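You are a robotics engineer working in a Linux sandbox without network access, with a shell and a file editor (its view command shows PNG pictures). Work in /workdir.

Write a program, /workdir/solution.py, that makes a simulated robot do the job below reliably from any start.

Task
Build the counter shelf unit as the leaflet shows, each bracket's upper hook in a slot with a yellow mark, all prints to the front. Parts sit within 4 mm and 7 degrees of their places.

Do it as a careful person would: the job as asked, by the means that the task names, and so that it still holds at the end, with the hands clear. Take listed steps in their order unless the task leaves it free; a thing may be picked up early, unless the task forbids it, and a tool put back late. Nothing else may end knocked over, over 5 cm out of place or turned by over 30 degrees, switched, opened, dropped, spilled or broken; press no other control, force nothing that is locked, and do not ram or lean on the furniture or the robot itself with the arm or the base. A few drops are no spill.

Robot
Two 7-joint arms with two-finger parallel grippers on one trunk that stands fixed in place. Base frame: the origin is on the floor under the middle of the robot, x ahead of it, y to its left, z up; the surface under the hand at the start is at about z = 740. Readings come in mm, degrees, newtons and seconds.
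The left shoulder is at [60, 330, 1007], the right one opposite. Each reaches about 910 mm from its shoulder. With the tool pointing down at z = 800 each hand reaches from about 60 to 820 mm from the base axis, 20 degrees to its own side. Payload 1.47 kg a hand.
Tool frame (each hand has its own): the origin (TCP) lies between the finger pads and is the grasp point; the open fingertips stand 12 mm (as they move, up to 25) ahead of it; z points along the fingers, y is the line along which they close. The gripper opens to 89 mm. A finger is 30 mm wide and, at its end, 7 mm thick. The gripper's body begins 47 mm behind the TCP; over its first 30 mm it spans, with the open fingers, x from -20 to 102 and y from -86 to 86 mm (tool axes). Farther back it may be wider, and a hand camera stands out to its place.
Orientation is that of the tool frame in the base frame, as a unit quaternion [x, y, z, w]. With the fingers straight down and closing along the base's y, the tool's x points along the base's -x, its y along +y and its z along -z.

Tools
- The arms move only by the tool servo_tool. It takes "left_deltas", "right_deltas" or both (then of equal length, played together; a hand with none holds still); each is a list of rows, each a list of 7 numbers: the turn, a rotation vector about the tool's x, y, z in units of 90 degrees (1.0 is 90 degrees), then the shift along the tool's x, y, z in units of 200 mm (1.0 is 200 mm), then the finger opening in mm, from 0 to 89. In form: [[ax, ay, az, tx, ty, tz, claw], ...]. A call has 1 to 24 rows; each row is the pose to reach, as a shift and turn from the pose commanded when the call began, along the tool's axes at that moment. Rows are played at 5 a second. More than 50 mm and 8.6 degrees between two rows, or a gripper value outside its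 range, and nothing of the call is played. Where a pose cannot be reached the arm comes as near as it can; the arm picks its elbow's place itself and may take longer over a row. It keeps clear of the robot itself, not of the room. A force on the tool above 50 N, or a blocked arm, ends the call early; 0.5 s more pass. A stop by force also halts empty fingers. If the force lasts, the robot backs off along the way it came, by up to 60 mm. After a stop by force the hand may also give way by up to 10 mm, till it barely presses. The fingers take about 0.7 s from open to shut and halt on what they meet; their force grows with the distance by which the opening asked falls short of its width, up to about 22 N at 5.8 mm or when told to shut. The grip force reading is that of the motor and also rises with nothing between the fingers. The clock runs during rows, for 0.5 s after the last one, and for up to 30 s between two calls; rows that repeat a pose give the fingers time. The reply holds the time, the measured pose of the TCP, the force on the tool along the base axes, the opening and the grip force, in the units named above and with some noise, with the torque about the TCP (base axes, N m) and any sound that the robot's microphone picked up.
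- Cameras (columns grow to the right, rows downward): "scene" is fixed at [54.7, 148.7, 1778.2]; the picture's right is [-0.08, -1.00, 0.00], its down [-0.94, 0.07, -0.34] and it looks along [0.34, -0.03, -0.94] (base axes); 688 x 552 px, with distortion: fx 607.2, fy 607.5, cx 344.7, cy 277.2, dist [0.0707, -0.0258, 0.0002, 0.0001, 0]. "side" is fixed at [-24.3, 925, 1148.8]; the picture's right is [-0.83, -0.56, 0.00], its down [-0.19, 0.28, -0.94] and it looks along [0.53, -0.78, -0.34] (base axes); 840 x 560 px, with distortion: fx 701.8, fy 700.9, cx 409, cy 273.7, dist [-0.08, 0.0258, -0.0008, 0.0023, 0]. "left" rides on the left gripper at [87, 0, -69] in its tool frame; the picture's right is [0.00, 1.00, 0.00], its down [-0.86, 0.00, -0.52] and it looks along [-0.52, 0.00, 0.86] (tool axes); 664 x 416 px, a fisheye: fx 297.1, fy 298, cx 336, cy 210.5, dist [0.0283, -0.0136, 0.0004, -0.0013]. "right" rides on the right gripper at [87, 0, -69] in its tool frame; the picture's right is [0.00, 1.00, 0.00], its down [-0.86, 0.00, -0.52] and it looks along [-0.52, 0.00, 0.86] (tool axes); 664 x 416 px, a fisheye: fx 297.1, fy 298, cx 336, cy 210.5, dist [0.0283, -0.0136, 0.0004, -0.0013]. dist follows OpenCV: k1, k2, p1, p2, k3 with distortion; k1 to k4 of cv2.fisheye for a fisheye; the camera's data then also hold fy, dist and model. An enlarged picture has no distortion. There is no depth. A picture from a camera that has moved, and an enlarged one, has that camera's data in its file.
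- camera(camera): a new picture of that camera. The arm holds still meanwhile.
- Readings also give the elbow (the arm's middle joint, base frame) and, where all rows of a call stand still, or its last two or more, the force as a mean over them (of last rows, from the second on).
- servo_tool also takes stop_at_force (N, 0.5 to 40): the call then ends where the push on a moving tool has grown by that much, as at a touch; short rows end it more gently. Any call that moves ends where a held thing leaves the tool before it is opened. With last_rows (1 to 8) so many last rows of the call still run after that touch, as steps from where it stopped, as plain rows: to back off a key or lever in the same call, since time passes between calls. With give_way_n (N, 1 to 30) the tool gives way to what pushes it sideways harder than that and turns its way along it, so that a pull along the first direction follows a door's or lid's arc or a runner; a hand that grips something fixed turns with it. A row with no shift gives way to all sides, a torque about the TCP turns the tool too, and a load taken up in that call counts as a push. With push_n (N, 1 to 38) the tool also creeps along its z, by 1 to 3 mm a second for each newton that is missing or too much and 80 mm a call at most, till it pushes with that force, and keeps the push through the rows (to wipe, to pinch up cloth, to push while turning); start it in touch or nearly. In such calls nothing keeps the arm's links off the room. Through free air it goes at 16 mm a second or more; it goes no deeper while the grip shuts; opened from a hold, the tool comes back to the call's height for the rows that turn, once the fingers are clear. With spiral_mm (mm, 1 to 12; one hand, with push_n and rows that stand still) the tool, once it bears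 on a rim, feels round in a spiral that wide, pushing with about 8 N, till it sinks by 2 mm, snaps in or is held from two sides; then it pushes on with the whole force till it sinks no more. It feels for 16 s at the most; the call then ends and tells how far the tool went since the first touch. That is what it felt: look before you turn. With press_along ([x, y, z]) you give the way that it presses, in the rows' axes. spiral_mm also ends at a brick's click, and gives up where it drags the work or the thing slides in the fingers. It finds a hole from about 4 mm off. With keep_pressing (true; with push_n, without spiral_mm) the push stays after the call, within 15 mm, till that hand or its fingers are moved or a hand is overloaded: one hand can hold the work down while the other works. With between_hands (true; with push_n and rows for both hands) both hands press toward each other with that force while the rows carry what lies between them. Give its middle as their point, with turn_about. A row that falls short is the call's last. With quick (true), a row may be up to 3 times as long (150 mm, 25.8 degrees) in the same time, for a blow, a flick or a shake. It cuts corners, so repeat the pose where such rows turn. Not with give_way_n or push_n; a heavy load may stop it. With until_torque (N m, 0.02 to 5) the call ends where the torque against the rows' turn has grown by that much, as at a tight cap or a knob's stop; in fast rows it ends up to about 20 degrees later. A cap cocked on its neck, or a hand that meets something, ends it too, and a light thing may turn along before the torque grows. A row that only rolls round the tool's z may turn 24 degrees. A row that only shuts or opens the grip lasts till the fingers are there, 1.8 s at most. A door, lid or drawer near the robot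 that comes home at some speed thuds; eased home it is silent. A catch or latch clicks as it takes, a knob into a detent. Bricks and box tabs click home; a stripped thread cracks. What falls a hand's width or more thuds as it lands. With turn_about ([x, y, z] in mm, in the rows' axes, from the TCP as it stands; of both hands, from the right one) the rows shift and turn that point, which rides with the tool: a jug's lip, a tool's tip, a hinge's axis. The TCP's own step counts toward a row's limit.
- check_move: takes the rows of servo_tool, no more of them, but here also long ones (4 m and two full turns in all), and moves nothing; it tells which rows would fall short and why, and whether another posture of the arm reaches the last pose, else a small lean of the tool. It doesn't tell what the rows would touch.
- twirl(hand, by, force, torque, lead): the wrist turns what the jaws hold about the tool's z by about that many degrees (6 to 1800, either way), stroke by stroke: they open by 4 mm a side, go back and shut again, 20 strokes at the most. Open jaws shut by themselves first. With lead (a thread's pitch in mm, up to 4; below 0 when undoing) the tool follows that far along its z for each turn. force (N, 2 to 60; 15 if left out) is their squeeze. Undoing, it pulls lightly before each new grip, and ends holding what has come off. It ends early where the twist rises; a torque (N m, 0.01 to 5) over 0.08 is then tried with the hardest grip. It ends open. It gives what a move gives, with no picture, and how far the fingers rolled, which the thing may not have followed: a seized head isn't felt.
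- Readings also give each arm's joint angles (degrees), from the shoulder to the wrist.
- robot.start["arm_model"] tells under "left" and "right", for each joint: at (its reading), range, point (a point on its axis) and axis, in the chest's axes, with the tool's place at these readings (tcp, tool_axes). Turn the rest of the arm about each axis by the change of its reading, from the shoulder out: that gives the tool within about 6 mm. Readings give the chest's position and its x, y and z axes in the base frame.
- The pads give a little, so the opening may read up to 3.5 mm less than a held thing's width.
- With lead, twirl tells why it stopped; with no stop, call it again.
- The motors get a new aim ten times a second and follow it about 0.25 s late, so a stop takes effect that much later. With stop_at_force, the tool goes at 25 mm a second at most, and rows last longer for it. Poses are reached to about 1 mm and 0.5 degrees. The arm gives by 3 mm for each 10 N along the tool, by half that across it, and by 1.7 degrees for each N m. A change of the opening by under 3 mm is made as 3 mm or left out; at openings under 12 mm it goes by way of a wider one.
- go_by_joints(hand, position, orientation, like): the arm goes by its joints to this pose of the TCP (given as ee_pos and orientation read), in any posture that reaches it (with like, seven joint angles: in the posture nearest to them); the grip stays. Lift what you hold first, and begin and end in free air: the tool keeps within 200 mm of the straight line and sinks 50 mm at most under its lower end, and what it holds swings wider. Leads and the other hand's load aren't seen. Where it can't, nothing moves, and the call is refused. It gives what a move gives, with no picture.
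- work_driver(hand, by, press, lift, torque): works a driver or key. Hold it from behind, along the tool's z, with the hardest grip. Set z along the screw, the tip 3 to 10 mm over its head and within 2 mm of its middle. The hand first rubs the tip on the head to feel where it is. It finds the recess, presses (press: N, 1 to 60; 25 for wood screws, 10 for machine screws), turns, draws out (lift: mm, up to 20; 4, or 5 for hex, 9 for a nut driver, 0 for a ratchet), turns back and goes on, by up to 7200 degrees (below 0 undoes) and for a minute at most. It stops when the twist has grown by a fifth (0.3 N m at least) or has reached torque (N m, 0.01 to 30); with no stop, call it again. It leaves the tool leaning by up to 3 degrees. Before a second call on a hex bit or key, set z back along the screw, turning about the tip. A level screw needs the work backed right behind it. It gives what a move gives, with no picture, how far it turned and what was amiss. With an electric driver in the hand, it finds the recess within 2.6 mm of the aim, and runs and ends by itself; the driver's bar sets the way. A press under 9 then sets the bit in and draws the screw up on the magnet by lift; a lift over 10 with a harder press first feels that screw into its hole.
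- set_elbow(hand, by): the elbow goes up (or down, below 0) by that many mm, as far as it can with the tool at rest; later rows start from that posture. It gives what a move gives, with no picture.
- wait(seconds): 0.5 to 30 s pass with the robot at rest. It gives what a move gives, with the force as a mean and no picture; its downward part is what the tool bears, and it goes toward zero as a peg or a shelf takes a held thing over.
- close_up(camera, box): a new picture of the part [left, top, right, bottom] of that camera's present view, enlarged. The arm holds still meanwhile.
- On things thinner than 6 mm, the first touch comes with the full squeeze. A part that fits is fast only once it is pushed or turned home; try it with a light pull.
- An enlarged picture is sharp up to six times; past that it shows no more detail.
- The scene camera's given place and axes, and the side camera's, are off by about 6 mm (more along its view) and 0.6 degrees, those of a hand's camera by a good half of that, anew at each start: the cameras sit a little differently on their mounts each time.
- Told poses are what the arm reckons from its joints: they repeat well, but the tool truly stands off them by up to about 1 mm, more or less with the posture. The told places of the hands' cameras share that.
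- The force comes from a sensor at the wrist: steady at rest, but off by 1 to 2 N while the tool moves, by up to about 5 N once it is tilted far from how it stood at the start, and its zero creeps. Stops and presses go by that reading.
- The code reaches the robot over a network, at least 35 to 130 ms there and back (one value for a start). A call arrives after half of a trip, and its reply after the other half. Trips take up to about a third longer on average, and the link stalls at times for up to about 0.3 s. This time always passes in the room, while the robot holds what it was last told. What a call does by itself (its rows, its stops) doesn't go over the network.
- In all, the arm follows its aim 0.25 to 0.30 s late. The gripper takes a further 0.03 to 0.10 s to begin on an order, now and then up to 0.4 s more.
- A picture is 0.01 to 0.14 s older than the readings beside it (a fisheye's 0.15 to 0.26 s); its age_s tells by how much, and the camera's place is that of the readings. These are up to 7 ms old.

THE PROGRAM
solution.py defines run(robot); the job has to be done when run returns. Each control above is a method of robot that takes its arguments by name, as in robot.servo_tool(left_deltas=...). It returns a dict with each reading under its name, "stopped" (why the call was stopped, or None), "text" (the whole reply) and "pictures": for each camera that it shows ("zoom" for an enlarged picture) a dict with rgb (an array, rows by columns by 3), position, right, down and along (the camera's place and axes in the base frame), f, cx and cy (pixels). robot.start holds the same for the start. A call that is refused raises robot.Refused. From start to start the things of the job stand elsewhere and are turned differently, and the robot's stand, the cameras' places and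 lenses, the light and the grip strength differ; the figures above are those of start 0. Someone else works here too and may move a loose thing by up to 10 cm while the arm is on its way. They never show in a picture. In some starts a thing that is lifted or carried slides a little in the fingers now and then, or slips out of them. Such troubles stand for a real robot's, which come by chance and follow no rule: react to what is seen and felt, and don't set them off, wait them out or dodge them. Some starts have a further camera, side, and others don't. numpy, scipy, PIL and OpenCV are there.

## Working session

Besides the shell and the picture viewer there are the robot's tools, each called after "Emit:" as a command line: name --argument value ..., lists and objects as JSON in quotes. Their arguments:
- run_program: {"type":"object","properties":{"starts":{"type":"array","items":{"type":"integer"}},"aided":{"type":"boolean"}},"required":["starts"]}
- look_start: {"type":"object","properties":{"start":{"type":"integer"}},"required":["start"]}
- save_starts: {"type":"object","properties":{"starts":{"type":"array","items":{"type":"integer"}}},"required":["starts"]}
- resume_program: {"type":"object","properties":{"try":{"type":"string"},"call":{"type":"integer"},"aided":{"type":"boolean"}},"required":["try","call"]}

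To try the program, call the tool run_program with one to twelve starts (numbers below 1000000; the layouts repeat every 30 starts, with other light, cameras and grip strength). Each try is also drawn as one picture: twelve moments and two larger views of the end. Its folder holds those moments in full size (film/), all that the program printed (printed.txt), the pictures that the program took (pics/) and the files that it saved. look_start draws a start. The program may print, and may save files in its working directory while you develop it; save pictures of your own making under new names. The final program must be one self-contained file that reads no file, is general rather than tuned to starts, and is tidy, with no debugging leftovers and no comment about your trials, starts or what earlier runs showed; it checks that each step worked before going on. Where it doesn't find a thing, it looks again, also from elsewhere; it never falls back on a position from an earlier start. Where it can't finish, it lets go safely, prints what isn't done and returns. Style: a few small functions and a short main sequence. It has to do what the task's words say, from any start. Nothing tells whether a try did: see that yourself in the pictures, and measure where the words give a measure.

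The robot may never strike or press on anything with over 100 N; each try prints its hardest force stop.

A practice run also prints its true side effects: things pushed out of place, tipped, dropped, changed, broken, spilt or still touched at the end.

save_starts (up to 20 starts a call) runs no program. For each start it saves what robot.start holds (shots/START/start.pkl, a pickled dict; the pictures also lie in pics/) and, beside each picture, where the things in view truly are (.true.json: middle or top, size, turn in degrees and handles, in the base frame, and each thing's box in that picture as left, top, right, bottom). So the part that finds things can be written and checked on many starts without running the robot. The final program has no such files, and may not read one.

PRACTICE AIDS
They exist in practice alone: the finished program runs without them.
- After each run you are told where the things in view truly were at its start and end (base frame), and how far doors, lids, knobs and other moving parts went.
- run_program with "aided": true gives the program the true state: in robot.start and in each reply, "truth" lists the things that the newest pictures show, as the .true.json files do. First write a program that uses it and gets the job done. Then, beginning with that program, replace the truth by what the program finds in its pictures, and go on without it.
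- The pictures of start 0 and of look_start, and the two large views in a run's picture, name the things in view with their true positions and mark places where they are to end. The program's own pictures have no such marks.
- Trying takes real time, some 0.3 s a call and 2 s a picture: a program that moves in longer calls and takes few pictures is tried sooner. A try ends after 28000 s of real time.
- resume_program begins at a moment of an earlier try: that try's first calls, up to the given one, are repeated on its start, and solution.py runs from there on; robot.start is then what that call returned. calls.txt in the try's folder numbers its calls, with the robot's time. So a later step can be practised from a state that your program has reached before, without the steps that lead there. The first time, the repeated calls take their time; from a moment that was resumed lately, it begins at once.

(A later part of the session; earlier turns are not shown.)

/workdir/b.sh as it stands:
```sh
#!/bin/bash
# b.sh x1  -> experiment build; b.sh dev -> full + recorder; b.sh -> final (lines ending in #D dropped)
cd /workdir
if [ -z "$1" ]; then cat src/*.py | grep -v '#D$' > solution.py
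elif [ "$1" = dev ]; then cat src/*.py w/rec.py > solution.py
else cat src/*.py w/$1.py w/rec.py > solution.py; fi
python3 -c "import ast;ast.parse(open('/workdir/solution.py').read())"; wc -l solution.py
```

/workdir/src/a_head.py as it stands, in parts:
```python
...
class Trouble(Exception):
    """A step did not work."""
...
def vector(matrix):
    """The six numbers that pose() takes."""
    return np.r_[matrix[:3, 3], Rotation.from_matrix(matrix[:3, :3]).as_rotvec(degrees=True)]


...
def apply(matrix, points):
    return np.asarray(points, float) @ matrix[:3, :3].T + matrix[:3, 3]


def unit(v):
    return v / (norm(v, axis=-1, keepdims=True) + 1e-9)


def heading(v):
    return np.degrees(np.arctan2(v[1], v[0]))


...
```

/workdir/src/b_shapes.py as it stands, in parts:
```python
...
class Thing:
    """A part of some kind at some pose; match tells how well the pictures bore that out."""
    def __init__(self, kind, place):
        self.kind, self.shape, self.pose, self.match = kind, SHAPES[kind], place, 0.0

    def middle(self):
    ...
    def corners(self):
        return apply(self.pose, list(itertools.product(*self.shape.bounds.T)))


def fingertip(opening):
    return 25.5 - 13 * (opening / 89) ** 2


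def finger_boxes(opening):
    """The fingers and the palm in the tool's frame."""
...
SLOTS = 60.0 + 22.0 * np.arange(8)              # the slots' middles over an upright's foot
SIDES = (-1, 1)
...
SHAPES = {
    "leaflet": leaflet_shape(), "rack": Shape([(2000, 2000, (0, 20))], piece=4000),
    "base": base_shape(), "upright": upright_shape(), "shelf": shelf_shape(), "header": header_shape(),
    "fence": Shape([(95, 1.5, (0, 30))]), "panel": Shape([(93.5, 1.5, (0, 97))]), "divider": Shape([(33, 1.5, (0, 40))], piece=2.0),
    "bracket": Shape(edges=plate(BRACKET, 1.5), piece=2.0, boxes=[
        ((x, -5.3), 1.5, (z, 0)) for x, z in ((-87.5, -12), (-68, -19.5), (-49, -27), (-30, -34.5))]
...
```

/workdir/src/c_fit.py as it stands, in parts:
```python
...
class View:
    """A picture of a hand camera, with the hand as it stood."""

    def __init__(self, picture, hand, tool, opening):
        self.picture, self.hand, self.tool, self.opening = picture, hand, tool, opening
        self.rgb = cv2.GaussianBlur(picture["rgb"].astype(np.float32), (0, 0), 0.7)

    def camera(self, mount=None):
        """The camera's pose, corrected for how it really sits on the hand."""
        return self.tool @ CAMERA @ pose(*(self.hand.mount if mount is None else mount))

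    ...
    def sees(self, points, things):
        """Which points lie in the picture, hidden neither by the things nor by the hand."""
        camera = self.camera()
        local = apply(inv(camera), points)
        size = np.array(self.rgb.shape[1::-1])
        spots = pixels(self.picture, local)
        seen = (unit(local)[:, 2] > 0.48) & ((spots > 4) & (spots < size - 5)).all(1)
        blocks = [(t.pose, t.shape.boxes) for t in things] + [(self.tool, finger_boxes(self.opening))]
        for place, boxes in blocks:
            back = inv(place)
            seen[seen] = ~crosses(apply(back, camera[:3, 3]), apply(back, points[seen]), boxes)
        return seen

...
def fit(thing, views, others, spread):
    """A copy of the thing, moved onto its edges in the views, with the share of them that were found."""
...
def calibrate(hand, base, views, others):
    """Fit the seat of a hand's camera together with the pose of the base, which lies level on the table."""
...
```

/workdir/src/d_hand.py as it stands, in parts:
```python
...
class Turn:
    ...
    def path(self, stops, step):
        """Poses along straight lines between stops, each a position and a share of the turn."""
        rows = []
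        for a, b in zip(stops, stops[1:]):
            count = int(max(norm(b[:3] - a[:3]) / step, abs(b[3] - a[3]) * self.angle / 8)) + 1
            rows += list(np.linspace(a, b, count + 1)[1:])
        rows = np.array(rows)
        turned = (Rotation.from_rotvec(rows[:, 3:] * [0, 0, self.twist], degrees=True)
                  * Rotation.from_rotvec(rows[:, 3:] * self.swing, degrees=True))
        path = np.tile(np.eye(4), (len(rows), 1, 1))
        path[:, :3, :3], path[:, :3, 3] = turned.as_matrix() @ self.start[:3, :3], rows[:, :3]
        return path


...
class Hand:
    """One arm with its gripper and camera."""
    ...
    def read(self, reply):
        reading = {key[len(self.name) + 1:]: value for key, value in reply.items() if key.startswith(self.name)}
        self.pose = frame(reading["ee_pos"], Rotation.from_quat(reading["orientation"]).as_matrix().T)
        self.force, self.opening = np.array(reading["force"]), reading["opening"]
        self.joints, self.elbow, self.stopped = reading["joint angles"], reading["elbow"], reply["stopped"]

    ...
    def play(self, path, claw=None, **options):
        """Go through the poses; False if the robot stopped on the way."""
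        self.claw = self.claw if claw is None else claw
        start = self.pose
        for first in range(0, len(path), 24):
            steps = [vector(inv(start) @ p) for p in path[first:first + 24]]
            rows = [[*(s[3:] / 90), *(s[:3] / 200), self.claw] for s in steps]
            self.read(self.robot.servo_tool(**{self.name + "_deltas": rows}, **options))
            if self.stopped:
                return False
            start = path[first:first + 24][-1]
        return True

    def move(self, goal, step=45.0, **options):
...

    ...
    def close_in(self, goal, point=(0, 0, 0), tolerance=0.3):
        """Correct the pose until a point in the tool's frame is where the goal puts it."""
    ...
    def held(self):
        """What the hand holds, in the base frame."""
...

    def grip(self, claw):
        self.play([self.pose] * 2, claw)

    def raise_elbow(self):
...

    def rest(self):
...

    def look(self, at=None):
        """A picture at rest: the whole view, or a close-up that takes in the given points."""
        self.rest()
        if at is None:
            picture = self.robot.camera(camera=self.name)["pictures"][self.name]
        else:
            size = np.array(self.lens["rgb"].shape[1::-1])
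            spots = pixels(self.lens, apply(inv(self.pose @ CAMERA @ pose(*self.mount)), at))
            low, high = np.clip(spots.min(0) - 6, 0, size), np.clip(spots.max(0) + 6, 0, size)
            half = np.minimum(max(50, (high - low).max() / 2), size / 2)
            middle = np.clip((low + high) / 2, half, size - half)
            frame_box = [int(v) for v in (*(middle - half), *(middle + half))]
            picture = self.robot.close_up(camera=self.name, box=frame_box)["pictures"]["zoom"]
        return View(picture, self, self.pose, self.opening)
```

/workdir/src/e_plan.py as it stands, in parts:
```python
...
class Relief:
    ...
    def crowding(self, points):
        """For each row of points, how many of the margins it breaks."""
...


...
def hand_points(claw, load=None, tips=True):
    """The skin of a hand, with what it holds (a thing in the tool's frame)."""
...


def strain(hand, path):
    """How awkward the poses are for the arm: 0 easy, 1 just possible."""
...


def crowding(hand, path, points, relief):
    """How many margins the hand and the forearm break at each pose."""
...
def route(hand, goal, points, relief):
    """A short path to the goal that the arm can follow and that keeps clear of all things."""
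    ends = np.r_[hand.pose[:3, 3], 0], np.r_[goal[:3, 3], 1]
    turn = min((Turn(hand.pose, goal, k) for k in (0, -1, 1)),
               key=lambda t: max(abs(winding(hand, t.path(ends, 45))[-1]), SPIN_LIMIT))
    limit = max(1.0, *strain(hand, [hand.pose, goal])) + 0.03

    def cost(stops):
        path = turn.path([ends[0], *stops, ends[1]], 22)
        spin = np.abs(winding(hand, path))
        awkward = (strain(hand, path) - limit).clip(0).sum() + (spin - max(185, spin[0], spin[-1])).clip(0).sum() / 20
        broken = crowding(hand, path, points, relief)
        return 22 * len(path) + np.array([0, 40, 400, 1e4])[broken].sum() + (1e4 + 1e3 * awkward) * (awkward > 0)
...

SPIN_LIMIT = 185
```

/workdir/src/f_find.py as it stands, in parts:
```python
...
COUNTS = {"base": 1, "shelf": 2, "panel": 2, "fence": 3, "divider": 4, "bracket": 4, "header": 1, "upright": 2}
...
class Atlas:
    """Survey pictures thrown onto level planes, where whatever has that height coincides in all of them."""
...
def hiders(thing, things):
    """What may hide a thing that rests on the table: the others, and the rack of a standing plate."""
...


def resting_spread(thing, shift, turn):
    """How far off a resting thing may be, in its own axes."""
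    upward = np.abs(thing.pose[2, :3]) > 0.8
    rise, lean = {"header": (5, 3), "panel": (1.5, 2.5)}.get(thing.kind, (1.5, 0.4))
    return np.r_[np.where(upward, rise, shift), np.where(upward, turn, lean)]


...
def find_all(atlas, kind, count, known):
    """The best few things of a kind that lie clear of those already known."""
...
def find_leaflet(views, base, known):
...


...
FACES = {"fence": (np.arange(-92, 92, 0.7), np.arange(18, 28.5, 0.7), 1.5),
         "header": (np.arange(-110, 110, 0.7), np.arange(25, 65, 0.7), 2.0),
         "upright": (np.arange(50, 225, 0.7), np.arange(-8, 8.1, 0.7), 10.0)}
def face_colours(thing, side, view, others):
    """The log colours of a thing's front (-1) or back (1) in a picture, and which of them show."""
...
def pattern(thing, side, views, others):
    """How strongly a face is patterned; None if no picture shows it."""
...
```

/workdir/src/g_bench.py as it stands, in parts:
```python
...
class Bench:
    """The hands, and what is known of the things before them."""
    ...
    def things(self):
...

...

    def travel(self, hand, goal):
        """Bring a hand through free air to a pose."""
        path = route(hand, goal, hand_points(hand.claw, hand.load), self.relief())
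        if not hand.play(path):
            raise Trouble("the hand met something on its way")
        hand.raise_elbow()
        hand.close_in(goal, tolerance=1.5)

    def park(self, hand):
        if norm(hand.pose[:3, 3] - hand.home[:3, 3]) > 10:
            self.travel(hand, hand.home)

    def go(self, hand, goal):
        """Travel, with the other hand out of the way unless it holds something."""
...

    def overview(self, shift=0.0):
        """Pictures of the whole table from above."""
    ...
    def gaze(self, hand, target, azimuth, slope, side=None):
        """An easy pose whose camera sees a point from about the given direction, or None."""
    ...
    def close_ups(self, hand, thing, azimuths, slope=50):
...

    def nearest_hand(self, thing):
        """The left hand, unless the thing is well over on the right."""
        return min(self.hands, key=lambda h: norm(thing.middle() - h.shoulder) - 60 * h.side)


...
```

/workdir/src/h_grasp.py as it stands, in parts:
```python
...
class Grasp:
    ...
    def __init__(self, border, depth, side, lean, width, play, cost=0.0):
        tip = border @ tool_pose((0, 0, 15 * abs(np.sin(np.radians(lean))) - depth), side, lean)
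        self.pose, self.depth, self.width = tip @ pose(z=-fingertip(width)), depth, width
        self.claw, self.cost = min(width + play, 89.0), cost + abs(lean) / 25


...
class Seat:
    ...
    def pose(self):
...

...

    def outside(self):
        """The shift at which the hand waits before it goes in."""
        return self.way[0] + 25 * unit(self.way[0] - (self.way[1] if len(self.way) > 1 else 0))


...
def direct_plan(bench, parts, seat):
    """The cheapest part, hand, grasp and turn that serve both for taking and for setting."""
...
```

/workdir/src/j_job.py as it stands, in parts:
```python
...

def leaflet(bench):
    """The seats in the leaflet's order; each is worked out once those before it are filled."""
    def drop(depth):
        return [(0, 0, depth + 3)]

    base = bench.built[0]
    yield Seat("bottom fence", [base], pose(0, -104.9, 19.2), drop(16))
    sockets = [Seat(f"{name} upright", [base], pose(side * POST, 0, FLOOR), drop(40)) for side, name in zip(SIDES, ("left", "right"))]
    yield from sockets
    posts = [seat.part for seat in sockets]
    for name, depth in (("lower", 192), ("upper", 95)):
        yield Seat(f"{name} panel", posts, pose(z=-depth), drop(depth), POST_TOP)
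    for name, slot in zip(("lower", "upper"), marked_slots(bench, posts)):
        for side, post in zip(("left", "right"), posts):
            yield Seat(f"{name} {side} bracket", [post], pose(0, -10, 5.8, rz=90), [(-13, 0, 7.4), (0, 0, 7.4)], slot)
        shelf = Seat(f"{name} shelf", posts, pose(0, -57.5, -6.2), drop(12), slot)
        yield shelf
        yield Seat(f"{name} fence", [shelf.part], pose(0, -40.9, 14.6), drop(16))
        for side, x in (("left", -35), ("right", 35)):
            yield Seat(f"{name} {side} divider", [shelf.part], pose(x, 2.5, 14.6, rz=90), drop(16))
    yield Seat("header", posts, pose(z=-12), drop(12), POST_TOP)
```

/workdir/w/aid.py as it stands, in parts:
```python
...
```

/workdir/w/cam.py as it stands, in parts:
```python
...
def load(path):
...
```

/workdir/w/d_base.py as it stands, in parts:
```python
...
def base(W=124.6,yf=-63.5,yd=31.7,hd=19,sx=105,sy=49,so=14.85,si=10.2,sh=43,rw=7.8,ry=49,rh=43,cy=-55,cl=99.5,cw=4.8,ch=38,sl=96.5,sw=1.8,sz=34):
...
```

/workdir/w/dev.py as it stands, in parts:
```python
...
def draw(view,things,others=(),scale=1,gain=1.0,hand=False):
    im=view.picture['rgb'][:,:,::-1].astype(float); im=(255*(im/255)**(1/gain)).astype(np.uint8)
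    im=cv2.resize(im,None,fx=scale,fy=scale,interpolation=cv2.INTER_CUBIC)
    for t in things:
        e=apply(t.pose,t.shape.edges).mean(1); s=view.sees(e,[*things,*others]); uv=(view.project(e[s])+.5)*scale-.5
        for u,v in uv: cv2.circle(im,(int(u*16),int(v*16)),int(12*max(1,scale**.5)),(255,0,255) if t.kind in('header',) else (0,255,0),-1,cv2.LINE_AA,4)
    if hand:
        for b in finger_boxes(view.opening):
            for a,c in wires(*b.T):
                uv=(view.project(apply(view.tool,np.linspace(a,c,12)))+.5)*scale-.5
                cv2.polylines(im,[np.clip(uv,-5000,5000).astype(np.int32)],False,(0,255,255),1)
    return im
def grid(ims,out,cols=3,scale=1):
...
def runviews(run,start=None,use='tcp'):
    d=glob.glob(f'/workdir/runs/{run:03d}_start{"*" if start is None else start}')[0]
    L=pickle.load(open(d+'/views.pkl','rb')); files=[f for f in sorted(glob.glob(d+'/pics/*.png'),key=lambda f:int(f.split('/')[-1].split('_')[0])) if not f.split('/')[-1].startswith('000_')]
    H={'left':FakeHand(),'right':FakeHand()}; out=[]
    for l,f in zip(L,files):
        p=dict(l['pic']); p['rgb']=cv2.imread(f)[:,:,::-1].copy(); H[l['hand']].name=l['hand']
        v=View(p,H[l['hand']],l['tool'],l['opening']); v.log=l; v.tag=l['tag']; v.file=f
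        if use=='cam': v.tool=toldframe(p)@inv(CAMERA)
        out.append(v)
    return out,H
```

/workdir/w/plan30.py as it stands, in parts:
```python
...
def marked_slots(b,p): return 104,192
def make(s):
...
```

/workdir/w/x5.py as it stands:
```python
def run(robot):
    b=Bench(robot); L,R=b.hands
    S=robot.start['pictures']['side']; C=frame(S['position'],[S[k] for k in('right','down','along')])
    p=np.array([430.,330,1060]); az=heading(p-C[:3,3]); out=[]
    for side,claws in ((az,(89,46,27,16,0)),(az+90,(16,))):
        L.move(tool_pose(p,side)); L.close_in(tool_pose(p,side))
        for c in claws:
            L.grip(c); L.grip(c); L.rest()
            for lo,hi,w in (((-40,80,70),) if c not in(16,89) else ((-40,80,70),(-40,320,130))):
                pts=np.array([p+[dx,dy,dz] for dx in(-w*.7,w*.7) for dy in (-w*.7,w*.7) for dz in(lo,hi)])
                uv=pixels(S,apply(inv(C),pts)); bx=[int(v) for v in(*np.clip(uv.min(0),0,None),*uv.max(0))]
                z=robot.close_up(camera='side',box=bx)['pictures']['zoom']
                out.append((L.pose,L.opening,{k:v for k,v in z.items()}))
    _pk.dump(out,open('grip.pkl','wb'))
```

```bash
cd /workdir; cat > w/p2.py <<'EOF'
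__name__='x'
exec(open('/workdir/w/plan30.py').read())
for s in range(30):
    b=make(s); base=b.built[0]
    print(s,vector(base.pose)[[0,1,5]].round(),[vector(t.pose)[[0,1,5]].round() for t in b.loose if t.kind=='upright'],[vector(t.pose)[[0,1,5]].round() for t in b.loose if t.kind=='shelf'], b.hands[0].shoulder.round())
EOF
python3 w/p2.py | sed 's/array//g; s/\.//g; s/  */ /g'; (python3 w/plan30.py 0,1,3,4,7,12,13,18 > pics/p1.txt &  python3 w/plan30.py 2,14,21,22,23,25,26,28 > pics/p2.txt; wait); cat pics/p1.txt pics/p2.txt
```

```text
0 [537 203 8] [([651, -86, 101]), ([ 655, -214, -4])] [([292, 381, -94]), ([460, 406, -91])] [ 60 330 1007]
1 [ 545 133 -180] [([ 627, -48, -117]), ([ 677, -144, 54])] [([ 305, 399, -100]), ([479, 381, -86])] [ 60 330 1007]
2 [537 203 -92] [([622, 0, 4]), ([ 602, 139, -124])] [([296, 486, -96]), ([427, 489, -92])] [ 60 330 1007]
3 [586 118 -6] [([674, -48, 19]), ([ 290, -128, -107])] [([349, 385, -93]), ([481, 398, -98])] [ 60 330 1007]
4 [573 81 -88] [([664, 87, -64]), ([635, -62, 117])] [([321, 340, -91]), ([473, 348, -92])] [ 60 330 1007]
5 [544 174 -88] [([620, 187, 33]), ([ 605, 45, -109])] [([308, 441, -80]), ([466, 444, -89])] [ 60 330 1007]
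6 [651 161 -94] [([708, -74, -98]), ([740, 20, -81])] [([419, 448, -90]), ([542, 456, -92])] [ 60 330 1007]
7 [535 190 6] [([ 622, -74, -156]), ([ 659, -176, -119])] [([301, 457, 99]), ([451, 455, -93])] [ 60 330 1007]
8 [570 56 -87] [([ 460, -332, 69]), ([ 651, -237, 96])] [([363, 349, -94]), ([516, 317, -90])] [ 60 330 1007]
9 [542 56 -89] [([ 619, -155, 94]), ([630, 33, 118])] [([313, 347, -90]), ([450, 337, 90])] [ 60 330 1007]
10 [552 65 -82] [([ 624, -156, -178]), ([ 235, -305, -70])] [([295, 334, -91]), ([459, 324, -98])] [ 60 330 1007]
11 [556 125 -90] [([410, 82, 77]), ([643, -41, 139])] [([320, 405, -95]), ([471, 380, -92])] [ 60 330 1007]
12 [546 120 -90] [([621, 96, -64]), ([647, -87, -7])] [([312, 371, -93]), ([459, 400, -98])] [ 60 330 1007]
13 [529 129 3] [([622, -70, 61]), ([ 242, -142, -57])] [([304, 407, -83]), ([430, 408, -88])] [ 60 330 1007]
14 [586 66 -92] [([ 670, -155, 73]), ([692, 89, -11])] [([356, 350, -91]), ([467, 347, -90])] [ 60 330 1007]
15 [570 129 -89] [([ 452, -324, -137]), ([ 524, -23, -150])] [([290, 393, -90]), ([442, 399, -90])] [ 60 330 1007]
16 [ 549 151 -102] [([ 628, 126, -157]), ([ 708, -189, 149])] [([315, 448, -91]), ([443, 447, -90])] [ 60 330 1007]
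17 [553 125 -85] [([652, 34, 180]), ([597, -49, 101])] [([329, 410, -93]), ([505, 389, -70])] [ 60 330 1007]
18 [613 218 -35] [([707, -36, -58]), ([658, -36, 114])] [([364, 439, -88]), ([486, 439, -86])] [ 60 330 1007]
19 [574 115 -82] [([ 622, -103, 127]), ([642, 31, -5])] [([304, 405, -86]), ([464, 377, -93])] [ 60 330 1007]
20 [527 126 -86] [([595, 160, -81]), ([ 697, -152, 149])] [([310, 403, -95]), ([455, 403, -92])] [ 60 330 1007]
21 [ 536 54 -179] [([ 625, -118, 95]), ([562, -35, 76])] [([313, 356, -91]), ([430, 356, -86])] [ 60 330 1007]
22 [501 237 62] [([659, 12, -73]), ([602, -58, 133])] [([309, 486, -82]), ([463, 508, -89])] [ 60 330 1007]
23 [658 78 -76] [([ 818, -182, 105]), ([ 737, -195, 48])] [([356, 335, -82]), ([484, 342, -92])] [ 60 330 1007]
24 [565 165 -89] [([616, 24, 94]), ([ 605, -116, -97])] [([284, 450, -91]), ([406, 433, -83])] [ 60 330 1007]
25 [ 590 101 -179] [([ 593, 13, -143]), ([ 740, -150, 110])] [([379, 400, -90]), ([507, 404, -95])] [ 60 330 1007]
26 [520 155 20] [([ 267, -142, -75]), ([ 644, -205, 111])] [([307, 340, -78]), ([444, 359, -91])] [ 60 330 1007]
27 [553 217 -90] [([648, 70, 77]), ([602, 26, 0])] [([329, 468, -90]), ([462, 496, -98])] [ 60 330 1007]
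28 [759 121 -83] [([826, 130, -97]), ([ 854, -179, -32])] [([507, 406, -89]), ([667, 397, -94])] [ 60 330 1007]
29 [542 105 -87] [([ 590, -232, 33]), ([623, -17, 107])] [([ 315, 381, -101]), ([467, 386, -96])] [ 60 330 1007]
0 8  fL0 uR1 uL2 pL4 pL0 bR1 bL3 sL3 fL0 dL1 dL1 bR0 bL1 sL1 fL0 dR1 dL1 hdr['0', '0'] 13s
1 -180  fL0 uL1 uR1 pL5 pL0 bL2 bL2 sL3 fL0 dL1 dL1 bL1 bR1 sL1 fL0 dL1 dL1 hdr['0', '0'] 11s
3 -6  fL1 uL0 uL2 pL4 pL0 bR1 bR2 sL3 fL0 dR0 dL1 bR0 bR2 sL1 fL0 dL0 dL1 hdr['0', '0'] 12s
4 -88  fL0 uL1 uR2 pL5 pL0 bR1 bR1 sR2 fL0 dR0 dR0 bL0 bR0 sL0 fL0 dL0 dR0 hdr['0', '0'] 13s
7 6  fL0 uR1 uL2 pL5 pL0 bR1 bR3 sL1 fL0 dR1 dL1 bR0 bL1 sL0 fL0 dL0 dL1 hdr['0', '0'] 12s
12 -90  fL0 uL0 uR1 pL4 pL0 bR1 bR1 sL3 fL0 dR1 dR0 bL1 bR0 sL1 fL0 dL1 dR0 hdr['0', '0'] 13s
13 3  fL1 uL0 uL1 pL5 pL0 bR1 bR2 sL4 fL0 dR0 dR1 bR0 bL1 sL1 fL0 dR0 dL0 hdr['0', '0'] 13s
18 -35  fL0 uL2 uL2 pL4 pL0 bR2 bR2 sL2 fL0 dL1 dL1 bL1 bR2 sL0 fL0 dL0 dL1 hdr['0', 'inf'] 10s
2 -92  fL0 uL0 uL1 pL3 pL0 bR3 bR1 sL4 fL0 dL1 dR1 bL1 bR1 sL1 fL0 dL1 dL1 hdr['0', '0'] 12s
14 -92  fL0 uL1 uR1 pL4 pL1 bR1 bR1 sL3 fL0 dL0 dR0 bL1 bR0 sL1 fL0 dL0 dR0 hdr['0', '0'] 13s
21 -179  fL0 uL1 uR0 pR5 pL0 bL2 bR1 sL4 fL0 dL1 dR0 bL1 bR0 sL1 fL0 dL0 dR0 hdr['0', '0'] 12s
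22 62  fL0 uL1 uL1 pL3 pL0 bR1 bL4 sL3 fL0 dL1 dL1 bR1 bL1 sL1 fL0 dL0 dL1 hdr['0', '0'] 9s
23 -76  fL0 [left upright set ['0', '1']] [right upright set ['0', '0']] pL5 pL1 bR1 bR2 sR2 fL0 dL0 dL1 bL0 bR1 sL1 fL0 dL0 dR1 hdr['0', 'inf'] 10s
25 -179  fL0 uL1 uR1 pL6 pL0 bL2 bL2 sL2 fL0 dL1 dL1 bL3 bR1 sL0 fL0 dL1 dL1 hdr['0', '0'] 9s
26 20  fL0 uL0 uR4 pL4 pL1 bR1 bL2 sR1 fL0 dR0 dL1 bR0 bL1 sL0 fL0 dL0 dL1 hdr['0', '0'] 13s
28 -83  fL0 uL3 [right upright set ['2', '2']] [lower panel set ['inf', 'inf']] [upper panel set ['inf', 'inf']] bL3 bR1 sL2 fL0 dL1 dL2 bL1 bR2 sL4 fL1 dL1 dR2 hdr['inf', 'inf'] 7s
```

```bash
cd /workdir; cat > w/m1.py <<'EOF'
exec(open('/workdir/w/dev.py').read())
ims=[]
for s in (2,30,43,58):
    V,H=runviews(16,s); T=[Thing(k,p) for k,p in pickle.load(open(f'runs/016_start{s}/things.pkl','rb'))]
    M=pickle.load(open(f'pics/m{s}.pkl','rb')); 
    for k in H: H[k].mount=M[k] if isinstance(M,dict) else M[0 if k=='left' else 1]
    for i,t in enumerate(T):
        if t.kind=='upright':
            vs=[v for v in V if v.tag=='in%d'%i]
            f=max((fit(Thing('upright',t.pose@pose(rz=a)),vs,[],resting_spread(t,4,8)) for a in (0,90,180,270)),key=lambda t:t.match)
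            for side in SIDES:
                for v in vs:
                    c,seen=face_colours(f,side,v,[])
                    if seen.mean()>.4:
                        y=(c[...,0]+c[...,1])/2-c[...,2]; y=y-np.median(y)
                        al=FACES['upright'][0]
                        print(s,i,side,'%.2f'%f.match,np.array([np.percentile(y[:,np.abs(al-z)<9],90) for z in SLOTS]))
                        im=np.exp(c); im=(255*(im/im.max())**.6)[:,:,::-1].astype(np.uint8); ims.append(cv2.resize(im,None,fx=2.5,fy=2.5))
grid(ims,'pics/m1.png',2)
EOF
python3 w/m1.py
```

```text
2 16 -1 0.68 [ 0.03  0.03  2.33  0.02  0.   -0.01  2.56 -0.04]
2 16 1 0.68 [ 0.08  0.07  0.03  0.02  0.   -0.02 -0.04 -0.04]
2 17 -1 0.64 [0.02 0.02 2.23 0.   0.01 0.03 2.26 0.04]
2 17 1 0.64 [ 0.08  0.07  0.04  0.02 -0.   -0.01 -0.02 -0.03]
30 14 -1 0.72 [ 0.08  0.05  2.21  0.01 -0.01 -0.01  2.16 -0.02]
30 14 1 0.72 [ 0.05  0.04  0.04  0.03 -0.   -0.01 -0.03 -0.04]
30 15 -1 0.70 [ 0.14  0.1   2.44  0.01  0.01 -0.02  2.52  0.  ]
30 15 1 0.70 [ 0.09  0.08  0.04  0.01 -0.    0.   -0.   -0.  ]
58 16 1 0.78 [ 0.08  0.09  2.41  0.05 -0.02 -0.06  2.23 -0.08]
58 17 1 0.62 [-0.01  0.    2.3   0.02  0.01  0.03  2.48  0.04]
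```

View /workdir/pics/m1.png

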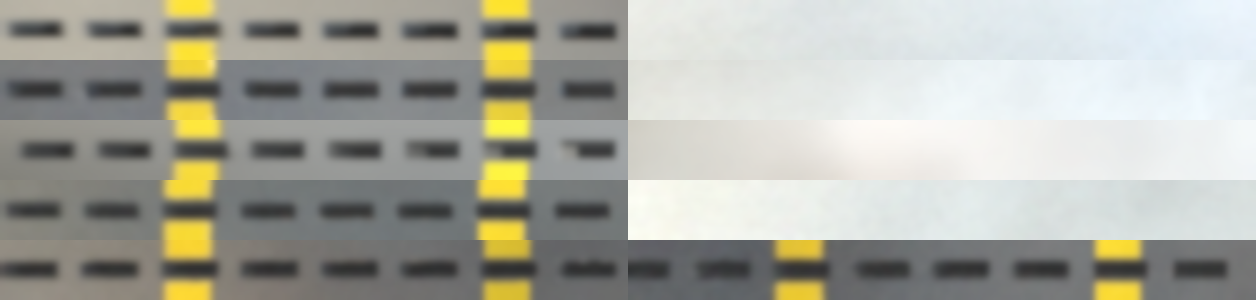

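```bash
cd /workdir; python3 - <<'EOF'
def sub(f,a,b):
    s=open(f).read(); assert a in s,(f,a); open(f,'w').write(s.replace(a,b))
sub('src/b_shapes.py','''        self.kind, self.shape, self.pose, self.match = kind, SHAPES[kind], place, 0.0
''','''        self.kind, self.shape, self.pose = kind, SHAPES[kind], place
        self.match, self.inspected, self.marks = 0.0, False, np.zeros(len(SLOTS))
''')
sub('src/c_fit.py','''    def __init__(self, picture, hand, tool, opening):
        self.picture, self.hand, self.tool, self.opening = picture, hand, tool, opening
''','''    def __init__(self, picture, hand, tool, opening, load=None):
        self.picture, self.hand, self.tool = picture, hand, tool
        self.blocks = [(tool, finger_boxes(opening))] + ([(tool @ load.pose, load.shape.boxes)] if load else [])
''')
sub('src/c_fit.py','''        blocks = [(t.pose, t.shape.boxes) for t in things] + [(self.tool, finger_boxes(self.opening))]
        for place, boxes in blocks:''','''        for place, boxes in [(t.pose, t.shape.boxes) for t in things] + self.blocks:''')
sub('w/dev.py',"for b in finger_boxes(view.opening):","for b in view.blocks[0][1]:")
sub('w/dev.py',"v=View(p,H[l['hand']],l['tool'],l['opening']);","v=View(p,H[l['hand']],l['tool'],l['opening'],Thing(*l['load']) if l.get('load') else None);")
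sub('src/d_hand.py','''        start = self.pose
        for first in range(0, len(path), 24):
            steps = [vector(inv(start) @ p) for p in path[first:first + 24]]
            rows = [[*(s[3:] / 90), *(s[:3] / 200), self.claw] for s in steps]
            self.read(self.robot.servo_tool(**{self.name + "_deltas": rows}, **options))
            if self.stopped:
                return False
            start = path[first:first + 24][-1]
        return True
''','''        for first in range(0, len(path), 24):
            steps = [vector(inv(self.pose) @ p) for p in path[first:first + 24]]
            rows = [[*(s[3:] / 90), *(s[:3] / 200), self.claw] for s in steps]
            self.read(self.robot.servo_tool(**{self.name + "_deltas": rows}, **options))
            short = vector(inv(self.pose) @ path[first:first + 24][-1])
            if self.stopped or norm(short[:3]) > 4 or norm(short[3:]) > 0.55 + 2 * (first + 24 >= len(path)):
                return False
        return True
''')
sub('src/d_hand.py','"""Go through the poses; False if the robot stopped on the way."""','"""Go through the poses; False if the robot stopped or fell short."""')
sub('src/d_hand.py','''    def look(self, at=None):
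        """A picture at rest: the whole view, or a close-up that takes in the given points."""
        self.rest()''','''    def look(self, at=None):
        """A picture at rest: the whole view, or a close-up that takes in the given points."""
        self.rest()''')
sub('src/d_hand.py','return View(picture, self, self.pose, self.opening)','return View(picture, self, self.pose, self.opening, self.load)')
sub('src/d_hand.py','abs(b[3] - a[3]) * self.angle / 8)','abs(b[3] - a[3]) * self.angle / 7.5)')
sub('src/d_hand.py','norm(short[3:]) > 0.55 + 2 * (first + 24 >= len(path))','norm(short[3:]) > 1')
sub('src/e_plan.py','''

SPIN_LIMIT = 185
''','')
sub('src/e_plan.py','SPIN_LIMIT))','185))')

s=open('src/g_bench.py').read()
a=s.index('    def travel('); b=s.index('    def park(')
s=s[:a]+'''    def travel(self, hand, goal):
        """Bring a hand through free air to a pose, or as near as it gets."""
        for _ in range(2):
            arrived = hand.play(route(hand, goal, hand_points(hand.claw, hand.load), self.relief()))
            if hand.stopped:
                raise Trouble("the hand was stopped on its way")
            hand.raise_elbow()
            if arrived:
                break

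'''+s[b:]
a=s.index('    def nearest_hand(')
s=s[:a]+'''    def peer(self, hand, thing, focus):
        """Close-ups of a thing near some points, from either side of where the hand is, without turning it."""
        start, relief, points = hand.pose, self.relief(), hand_points(hand.claw, hand.load)
        axes = pose(rz=heading(start[:3, 1]) + 90)[:3, :3]
        edges = apply(thing.pose, thing.shape.edges.mean(1))
        edges = edges[np.all((edges > focus.min(0)) & (edges < focus.max(0)), 1)][::3]

        def merit(tool):
            view = View(hand.lens, hand, tool, hand.opening, hand.load)
            seen = view.sees(edges, [thing, *hiders(thing, self.things())]).mean()
            return seen / norm(view.camera()[:3, 3] - focus.mean(0)) / (1 + norm(tool[:3, 3] - start[:3, 3]) / 300)

        views = []
        for side in SIDES:
            shifts = itertools.product((-130, -65, 0, 65), (45 * side, 80 * side), (0, 40, 90))
            poses = np.array([pose(*axes @ shift) @ start for shift in shifts])
            poses = poses[(strain(hand, poses) < 1) & (crowding(hand, poses, points, relief) <= 1)]
            if len(poses):
                self.travel(hand, max(poses, key=merit))
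                views.append(hand.look(focus))
        self.travel(hand, start)
        return views

    def nearest_hand(self, thing):
        """The left hand, unless the thing is well over on the right."""
        return min(self.hands, key=lambda h: norm(thing.middle() - h.shoulder) - 60 * h.side)


def count_parts(bench, views):
    atlas, found = Atlas(views), []
    for kind, count in COUNTS.items():
        found += find_all(atlas, kind, count, found)
    if not found or found[0].kind != "base":
        raise Trouble("the base is not to be seen")
    bench.built, bench.loose, bench.fixed = found[:1], found[1:], [find_leaflet(views, found[0], found)]
    bench.area = np.vstack([t.corners() for t in found] + [(0, -400, 0), (0, 400, 0)])


def seat_camera(bench, hand, views):
    """Learn how a camera sits on its hand by looking at the base from all round."""
    base = Thing("base", bench.built[0].pose)
    views = [view for view in views if view.hand is hand and view.sees(base.corners(), []).all()]
    away = heading(base.middle() - hand.shoulder)
    for spin, azimuth in ((-130, -150), (-45, -100), (45, 100), (130, 150)):
        goal = bench.gaze(hand, base.middle(), away + azimuth, 65, away + spin)
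        if goal is not None:
            bench.go(hand, goal)
            views.append(hand.look(base.corners()))
    calibrate(hand, base, views, bench.loose)


def take_stock(bench):
    """Find the base, the leaflet and every part."""
    for hand in bench.hands:
        hand.shift((0, 0, 1130 - hand.pose[2, 3]))
    views = bench.overview()
    count_parts(bench, views)
    for hand in bench.hands:
        seat_camera(bench, hand, views)
    count_parts(bench, views)
'''
open('src/g_bench.py','w').write(s)

sub('src/f_find.py','''    rise, lean = {"header": (5, 3), "panel": (1.5, 2.5)}.get(thing.kind, (1.5, 0.4))
    return np.r_[np.where(upward, rise, shift), np.where(upward, turn, lean)]''','''    rise, lean = {"header": (5, 3), "panel": (0.7, (2.5, 0.3, 1)), "fence": (0.7, (1.5, 0.3, 1)),
                  "divider": (0.7, (1.5, 0.4, 1)), "bracket": (0.7, (1.5, 0.7, 1))}.get(thing.kind, (0.7, 0.3))
    return np.r_[np.where(upward, rise, shift), np.where(upward, turn, lean)]''')
open('src/f_find.py','a').write('''

def facing_front(thing, views, others):
    """Above zero if the pictures show the print or the marks on the thing's front, below if on its back."""
    if thing.kind not in FACES:
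        return 0
    strengths = [(side, pattern(thing, side, views, others)) for side in SIDES]
    return sum(-side * np.clip(strength - 0.26, -0.15, 0.15) for side, strength in strengths if strength is not None)


def yellowness(post, view, others):
    """How yellow the front of an upright shows round each slot."""
    colours, seen = face_colours(post, -1, view, others)
    yellow = colours @ [0.5, 0.5, -1]
    yellow = (yellow - np.median(yellow)) * seen
    return np.array([np.percentile(yellow[:, np.abs(FACES["upright"][0] - z) < 9], 85) for z in SLOTS])
''')
sub('src/h_grasp.py','''self.pose, self.depth, self.width = tip @ pose(z=-fingertip(width)), depth, width''','''self.pose, self.depth, self.width = tip @ pose(z=-fingertip(width)), depth, width''')
sub('src/h_grasp.py','''    def outside(self):''','''    def focus(self, carrier):
        """The corners of the space in which the part meets a carrier."""
        if carrier.kind == "upright":
            return apply(carrier.pose, list(itertools.product((-25, 25), (-25, 25), (self.height - 50, self.height + 15))))
        (x0, y0, _), (x1, y1, _) = SHAPES[self.kind].bounds
        return apply(self.pose(), list(itertools.product((x0 - 25, x1 + 25), (y0 - 25, y1 + 25), (-5, 45))))

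    def outside(self):''')
EOF
cat > src/i_work.py <<'EOF'

# ---------------------------------------------------------------- taking and setting

FOUND = 0.45            # the share of its edges that a thing must show
SEATED = {"base": (1.5, 1.5, 0.8, 0.1, 0.1, 0.4), "upright": (1.2, 1.2, 0.8, 0.5, 0.5, 1.2), "shelf": (2, 2, 2, 1.5, 0.6, 0.7),
          "panel": (1.5, 1.5, 3, 0.6, 0.6, 0.5), "header": (2, 2, 3, 1.5, 1, 0.6), "bracket": (1.5, 1.5, 3, 2, 2, 3),
          "fence": (2, 1.5, 3, 2, 1, 0.6), "divider": (2, 1.5, 3, 2, 2, 1.5)}


def refit(thing, views, others, spread):
    """Move a thing to where the views show it."""
    found = fit(thing, views, others, spread)
    note(thing, found, views)  #D
    if found.match < FOUND:
        raise Trouble(f"the {thing.kind} is not where it was")
    thing.pose = found.pose


def inspect(bench, part):
    """Look at a loose part from both sides and settle which way round it is."""
    hand, others, views = bench.nearest_hand(part), hiders(part, bench.things()), []
    for turn in (20, 200, -30, 150):
        if len(views) < 2:
            views += bench.close_ups(hand, part, [heading(part.pose[:3, 1]) + turn])
    middle = pose(*part.shape.bounds.mean(0))
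    turns = (0, 90, 180, 270) if part.kind == "upright" else (0, 180)
    guesses = [Thing(part.kind, part.pose @ middle @ pose(rz=turn) @ inv(middle)) for turn in turns]
    spread = resting_spread(part, 4, 10 if part.kind == "upright" else 2)
    fits = [fit(guess, views, others, spread) for guess in guesses]
    print("  inspect", part.kind, [(round(t.match, 2), round(float(facing_front(t, views, others)), 2)) for t in fits])  #D
    part.pose = max(fits, key=lambda t: t.match + facing_front(t, views, others)).pose
    refit(part, views, others, resting_spread(part, 1, 1))
    if part.kind == "upright":
        part.marks = np.max([yellowness(part, view, others) for view in views], 0)
    part.inspected = True


def take(bench, hand, part, grasp):
    """Grip a loose part and lift it out."""
    hand.claw = grasp.claw
    bench.go(hand, part.pose @ grasp.pose @ pose(z=-70))
    for back, shift in ((grasp.depth + 12, 3), (grasp.depth + 12, 1)):
        refit(part, [hand.look(part.corners())], hiders(part, bench.things()), resting_spread(part, shift, 1))
        hand.close_in(part.pose @ grasp.pose @ pose(z=-back))
    if not hand.move(part.pose @ grasp.pose, 4, stop_at_force=8):
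        hand.move(hand.pose @ pose(z=-50))
        raise Trouble(f"the fingers met something at the {part.kind}")
    hand.close_in(part.pose @ grasp.pose)
    hand.grip(0)
    off = vector(inv(hand.pose) @ part.pose @ grasp.pose) * [1, 0, 1, 0, 1, 0]
    print("  gripped", hand.opening, hand.force, off)  #D
    if not grasp.width - 3 < hand.opening - 0.8 * (grasp.width < 5) < grasp.width + 3 or hand.opening < 1:
        let_go(hand, grasp)
        raise Trouble(f"the {part.kind} is not between the fingers")
    hand.load = Thing(part.kind, pose(*off) @ inv(grasp.pose))
    bench.loose.remove(part)
    if not hand.shift((0, 0, 22), 4, stop_at_force=15):
        raise Trouble(f"the {part.kind} does not come out")
    hand.shift((0, 0, 30), 15)


def let_go(hand, grasp):
    hand.grip(grasp.claw)
    hand.load = None
    hand.move(hand.pose @ pose(z=-grasp.depth - 25), 10)


def check_load(hand):
    """See how the part lies in the fingers, where it may have slid."""
    part = hand.held()[0]
    view = hand.look(part.corners())
    view.blocks = view.blocks[:1]
    found = fit(part, [view], [], (1.5, 0.2, 4, 0.3, 1, 0.3))
    note(part, found, [view], "held")  #D
    if hand.opening < 1:
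        hand.load = None
        raise Trouble(f"the {part.kind} slipped from the fingers")


def feel_in(hand, seat, turn):
    """Follow the seat's way in by touch; how far short of home the part stopped."""
    def tool(shift):
        return seat.tool(hand.load.pose, shift, turn)

    hand.close_in(tool(np.add(seat.way[0], 2 * unit(seat.outside() - seat.way[0]))), hand.load.pose[:3, 3], 0.2)
    for shift in [*seat.way[1:], np.array([0, 0, -3.0])]:
        ahead = tool(shift)[:3, 3] - hand.pose[:3, 3]
        first = unit(ahead) * min(norm(ahead), 12)
        if hand.shift(first, 1.2, stop_at_force=4) and norm(ahead) > 12:
            hand.shift(ahead - first, 4 if norm(ahead) > 40 else 1.5, stop_at_force=7)
        short = apply(inv(seat.pose()), (hand.pose @ hand.load.pose)[:3, 3])
        print("  felt", shift, "at", short, hand.force)  #D
        if norm(short - shift) > 3:
            break
    return norm(short)


def put(bench, hand, seat, grasp, turn):
    """Set what the hand holds into its seat."""
    bench.go(hand, seat.tool(hand.load.pose, seat.outside(), turn))
    for carrier in seat.carriers:
        refit(carrier, bench.peer(hand, carrier, seat.focus(carrier)), hiders(carrier, bench.things()), SEATED[carrier.kind])
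    hand.close_in(seat.tool(hand.load.pose, seat.outside(), turn))
    check_load(hand)
    if feel_in(hand, seat, turn) > 4:
        raise Trouble(f"the {seat.name} does not go in")
    part = hand.held()[0]
    let_go(hand, grasp)
    return part


def verify(bench, hand, seat, part):
    refit(part, bench.peer(hand, part, part.corners() + [0, 0, 1]), hiders(part, bench.things()), SEATED[part.kind])
    print("  seated", vector(inv(seat.pose()) @ part.pose))  #D


def fill(bench, seat):
    while True:
        cost, *plan = direct_plan(bench, [t for t in bench.loose if t.kind == seat.kind], seat)
        if cost == np.inf:
            raise Trouble(f"no way to bring the {seat.name}")
        part, hand, grasp, turn = plan
        if part.inspected or part.kind in ("panel", "divider"):
            break
        inspect(bench, part)
    print(" plan", hand.name, round(cost, 1), vector(grasp.pose), turn)  #D
    take(bench, hand, part, grasp)
    seat.part = put(bench, hand, seat, grasp, turn)
    seat.part.marks = part.marks
    bench.built.append(seat.part)
    verify(bench, hand, seat, seat.part)
EOF
python3 - <<'EOF'
def sub(f,a,b):
    s=open(f).read(); assert a in s,(f,a); open(f,'w').write(s.replace(a,b))
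sub('/workdir/src/j_job.py','marked_slots(bench, posts)','marked_slots(posts)')
sub('/workdir/src/j_job.py','def leaflet(bench):','''def marked_slots(posts):
    marked = SLOTS[np.maximum(*[post.marks for post in posts]) > 0.8]
    if len(marked) != 2:
        raise Trouble("the two yellow marks are not to be seen")
    return marked


def leaflet(bench):''')
open('/workdir/src/j_job.py','a').write('''

def run(robot):
    bench = Bench(robot)
    begin(bench)  #D
    take_stock(bench)
    for seat in leaflet(bench):
        mark(bench, seat)  #D
        fill(bench, seat)
    for hand in bench.hands:
        bench.park(hand)
''')
EOF
cat > w/rec.py <<'EOF'

# ---- dev recorder
import pickle as _pk, time as _tm
np.set_printoptions(precision=2,suppress=True,linewidth=200)
_LOG=[]; _TRUTH=[None]; _TAG=['']; _FITS=[]; _B=[None]
_look0=Hand.look
def _look(self,at=None):
    v=_look0(self,at); v.index=len(_LOG)
    _LOG.append(dict(pic={k:x for k,x in v.picture.items() if k!='rgb'},hand=self.name,tool=v.tool,opening=self.opening,mount=self.mount.copy(),joints=self.joints,tag=_TAG[0],truth=_TRUTH[0],load=(self.load.kind,self.load.pose) if self.load else None,call=SPY.n))
    _pk.dump(_LOG,open('views.pkl','wb')); return v
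Hand.look=_look
def note(thing,found,views,tag=''):
    print('  fit',tag,thing.kind,'%.2f'%found.match,vector(inv(thing.pose)@found.pose),'v',[v.index for v in views])
    _FITS.append(dict(kind=thing.kind,before=thing.pose,after=found.pose,match=found.match,views=[v.index for v in views],tag=tag,seat=_TAG[0],things=[(t.kind,t.pose) for t in _B[0].things() if t is not thing]))
    _pk.dump(_FITS,open('fits.pkl','wb'))
def begin(bench): _B[0]=bench; _TAG[0]='survey'
def mark(bench,seat):
    _TAG[0]=seat.name
    if seat.name=='bottom fence': print([(t.kind[:3],round(t.match,2)) for t in bench.things()],[h.mount for h in bench.hands])
    print('==',seat.name,'call',SPY.n,'t',SPY.time,'cpu %.0f'%_tm.process_time())
    st=lambda L:[(t.kind,t.pose,t.inspected,t.marks) for t in L]
    _pk.dump(dict(call=SPY.n,loose=st(bench.loose),built=st(bench.built),fixed=st(bench.fixed),area=bench.area,hands=[(h.mount,h.claw) for h in bench.hands]),open('state_%s.pkl'%seat.name.replace(' ','_'),'wb'))
class _Spy:
    def __init__(s,r): s.r=r; s.start=r.start; s.Refused=r.Refused; s.n=0; s.time=0
    def __getattr__(s,k):
        f=getattr(s.r,k)
        def g(**kw):
            r=f(**kw); s.n+=1; s.time=r.get('time',s.time); s.last=r
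            if r.get('truth'): _TRUTH[0]=r['truth']
            if r.get('stopped'): print('   [%d] stop: %s'%(s.n,r['stopped'][:90]))
            return r
        return g
_run0=run
def run(robot):
    global SPY
    SPY=_Spy(robot); t=_tm.time(); c=_tm.process_time()
    _pk.dump(robot.start.get('truth'),open('truth.pkl','wb'))
    try: _run0(SPY)
    finally: print('calls',SPY.n,'sim',SPY.time,'real %.0f cpu %.0f'%(_tm.time()-t,_tm.process_time()-c))
EOF
./b.sh dev
```

```text
1233 solution.py
```

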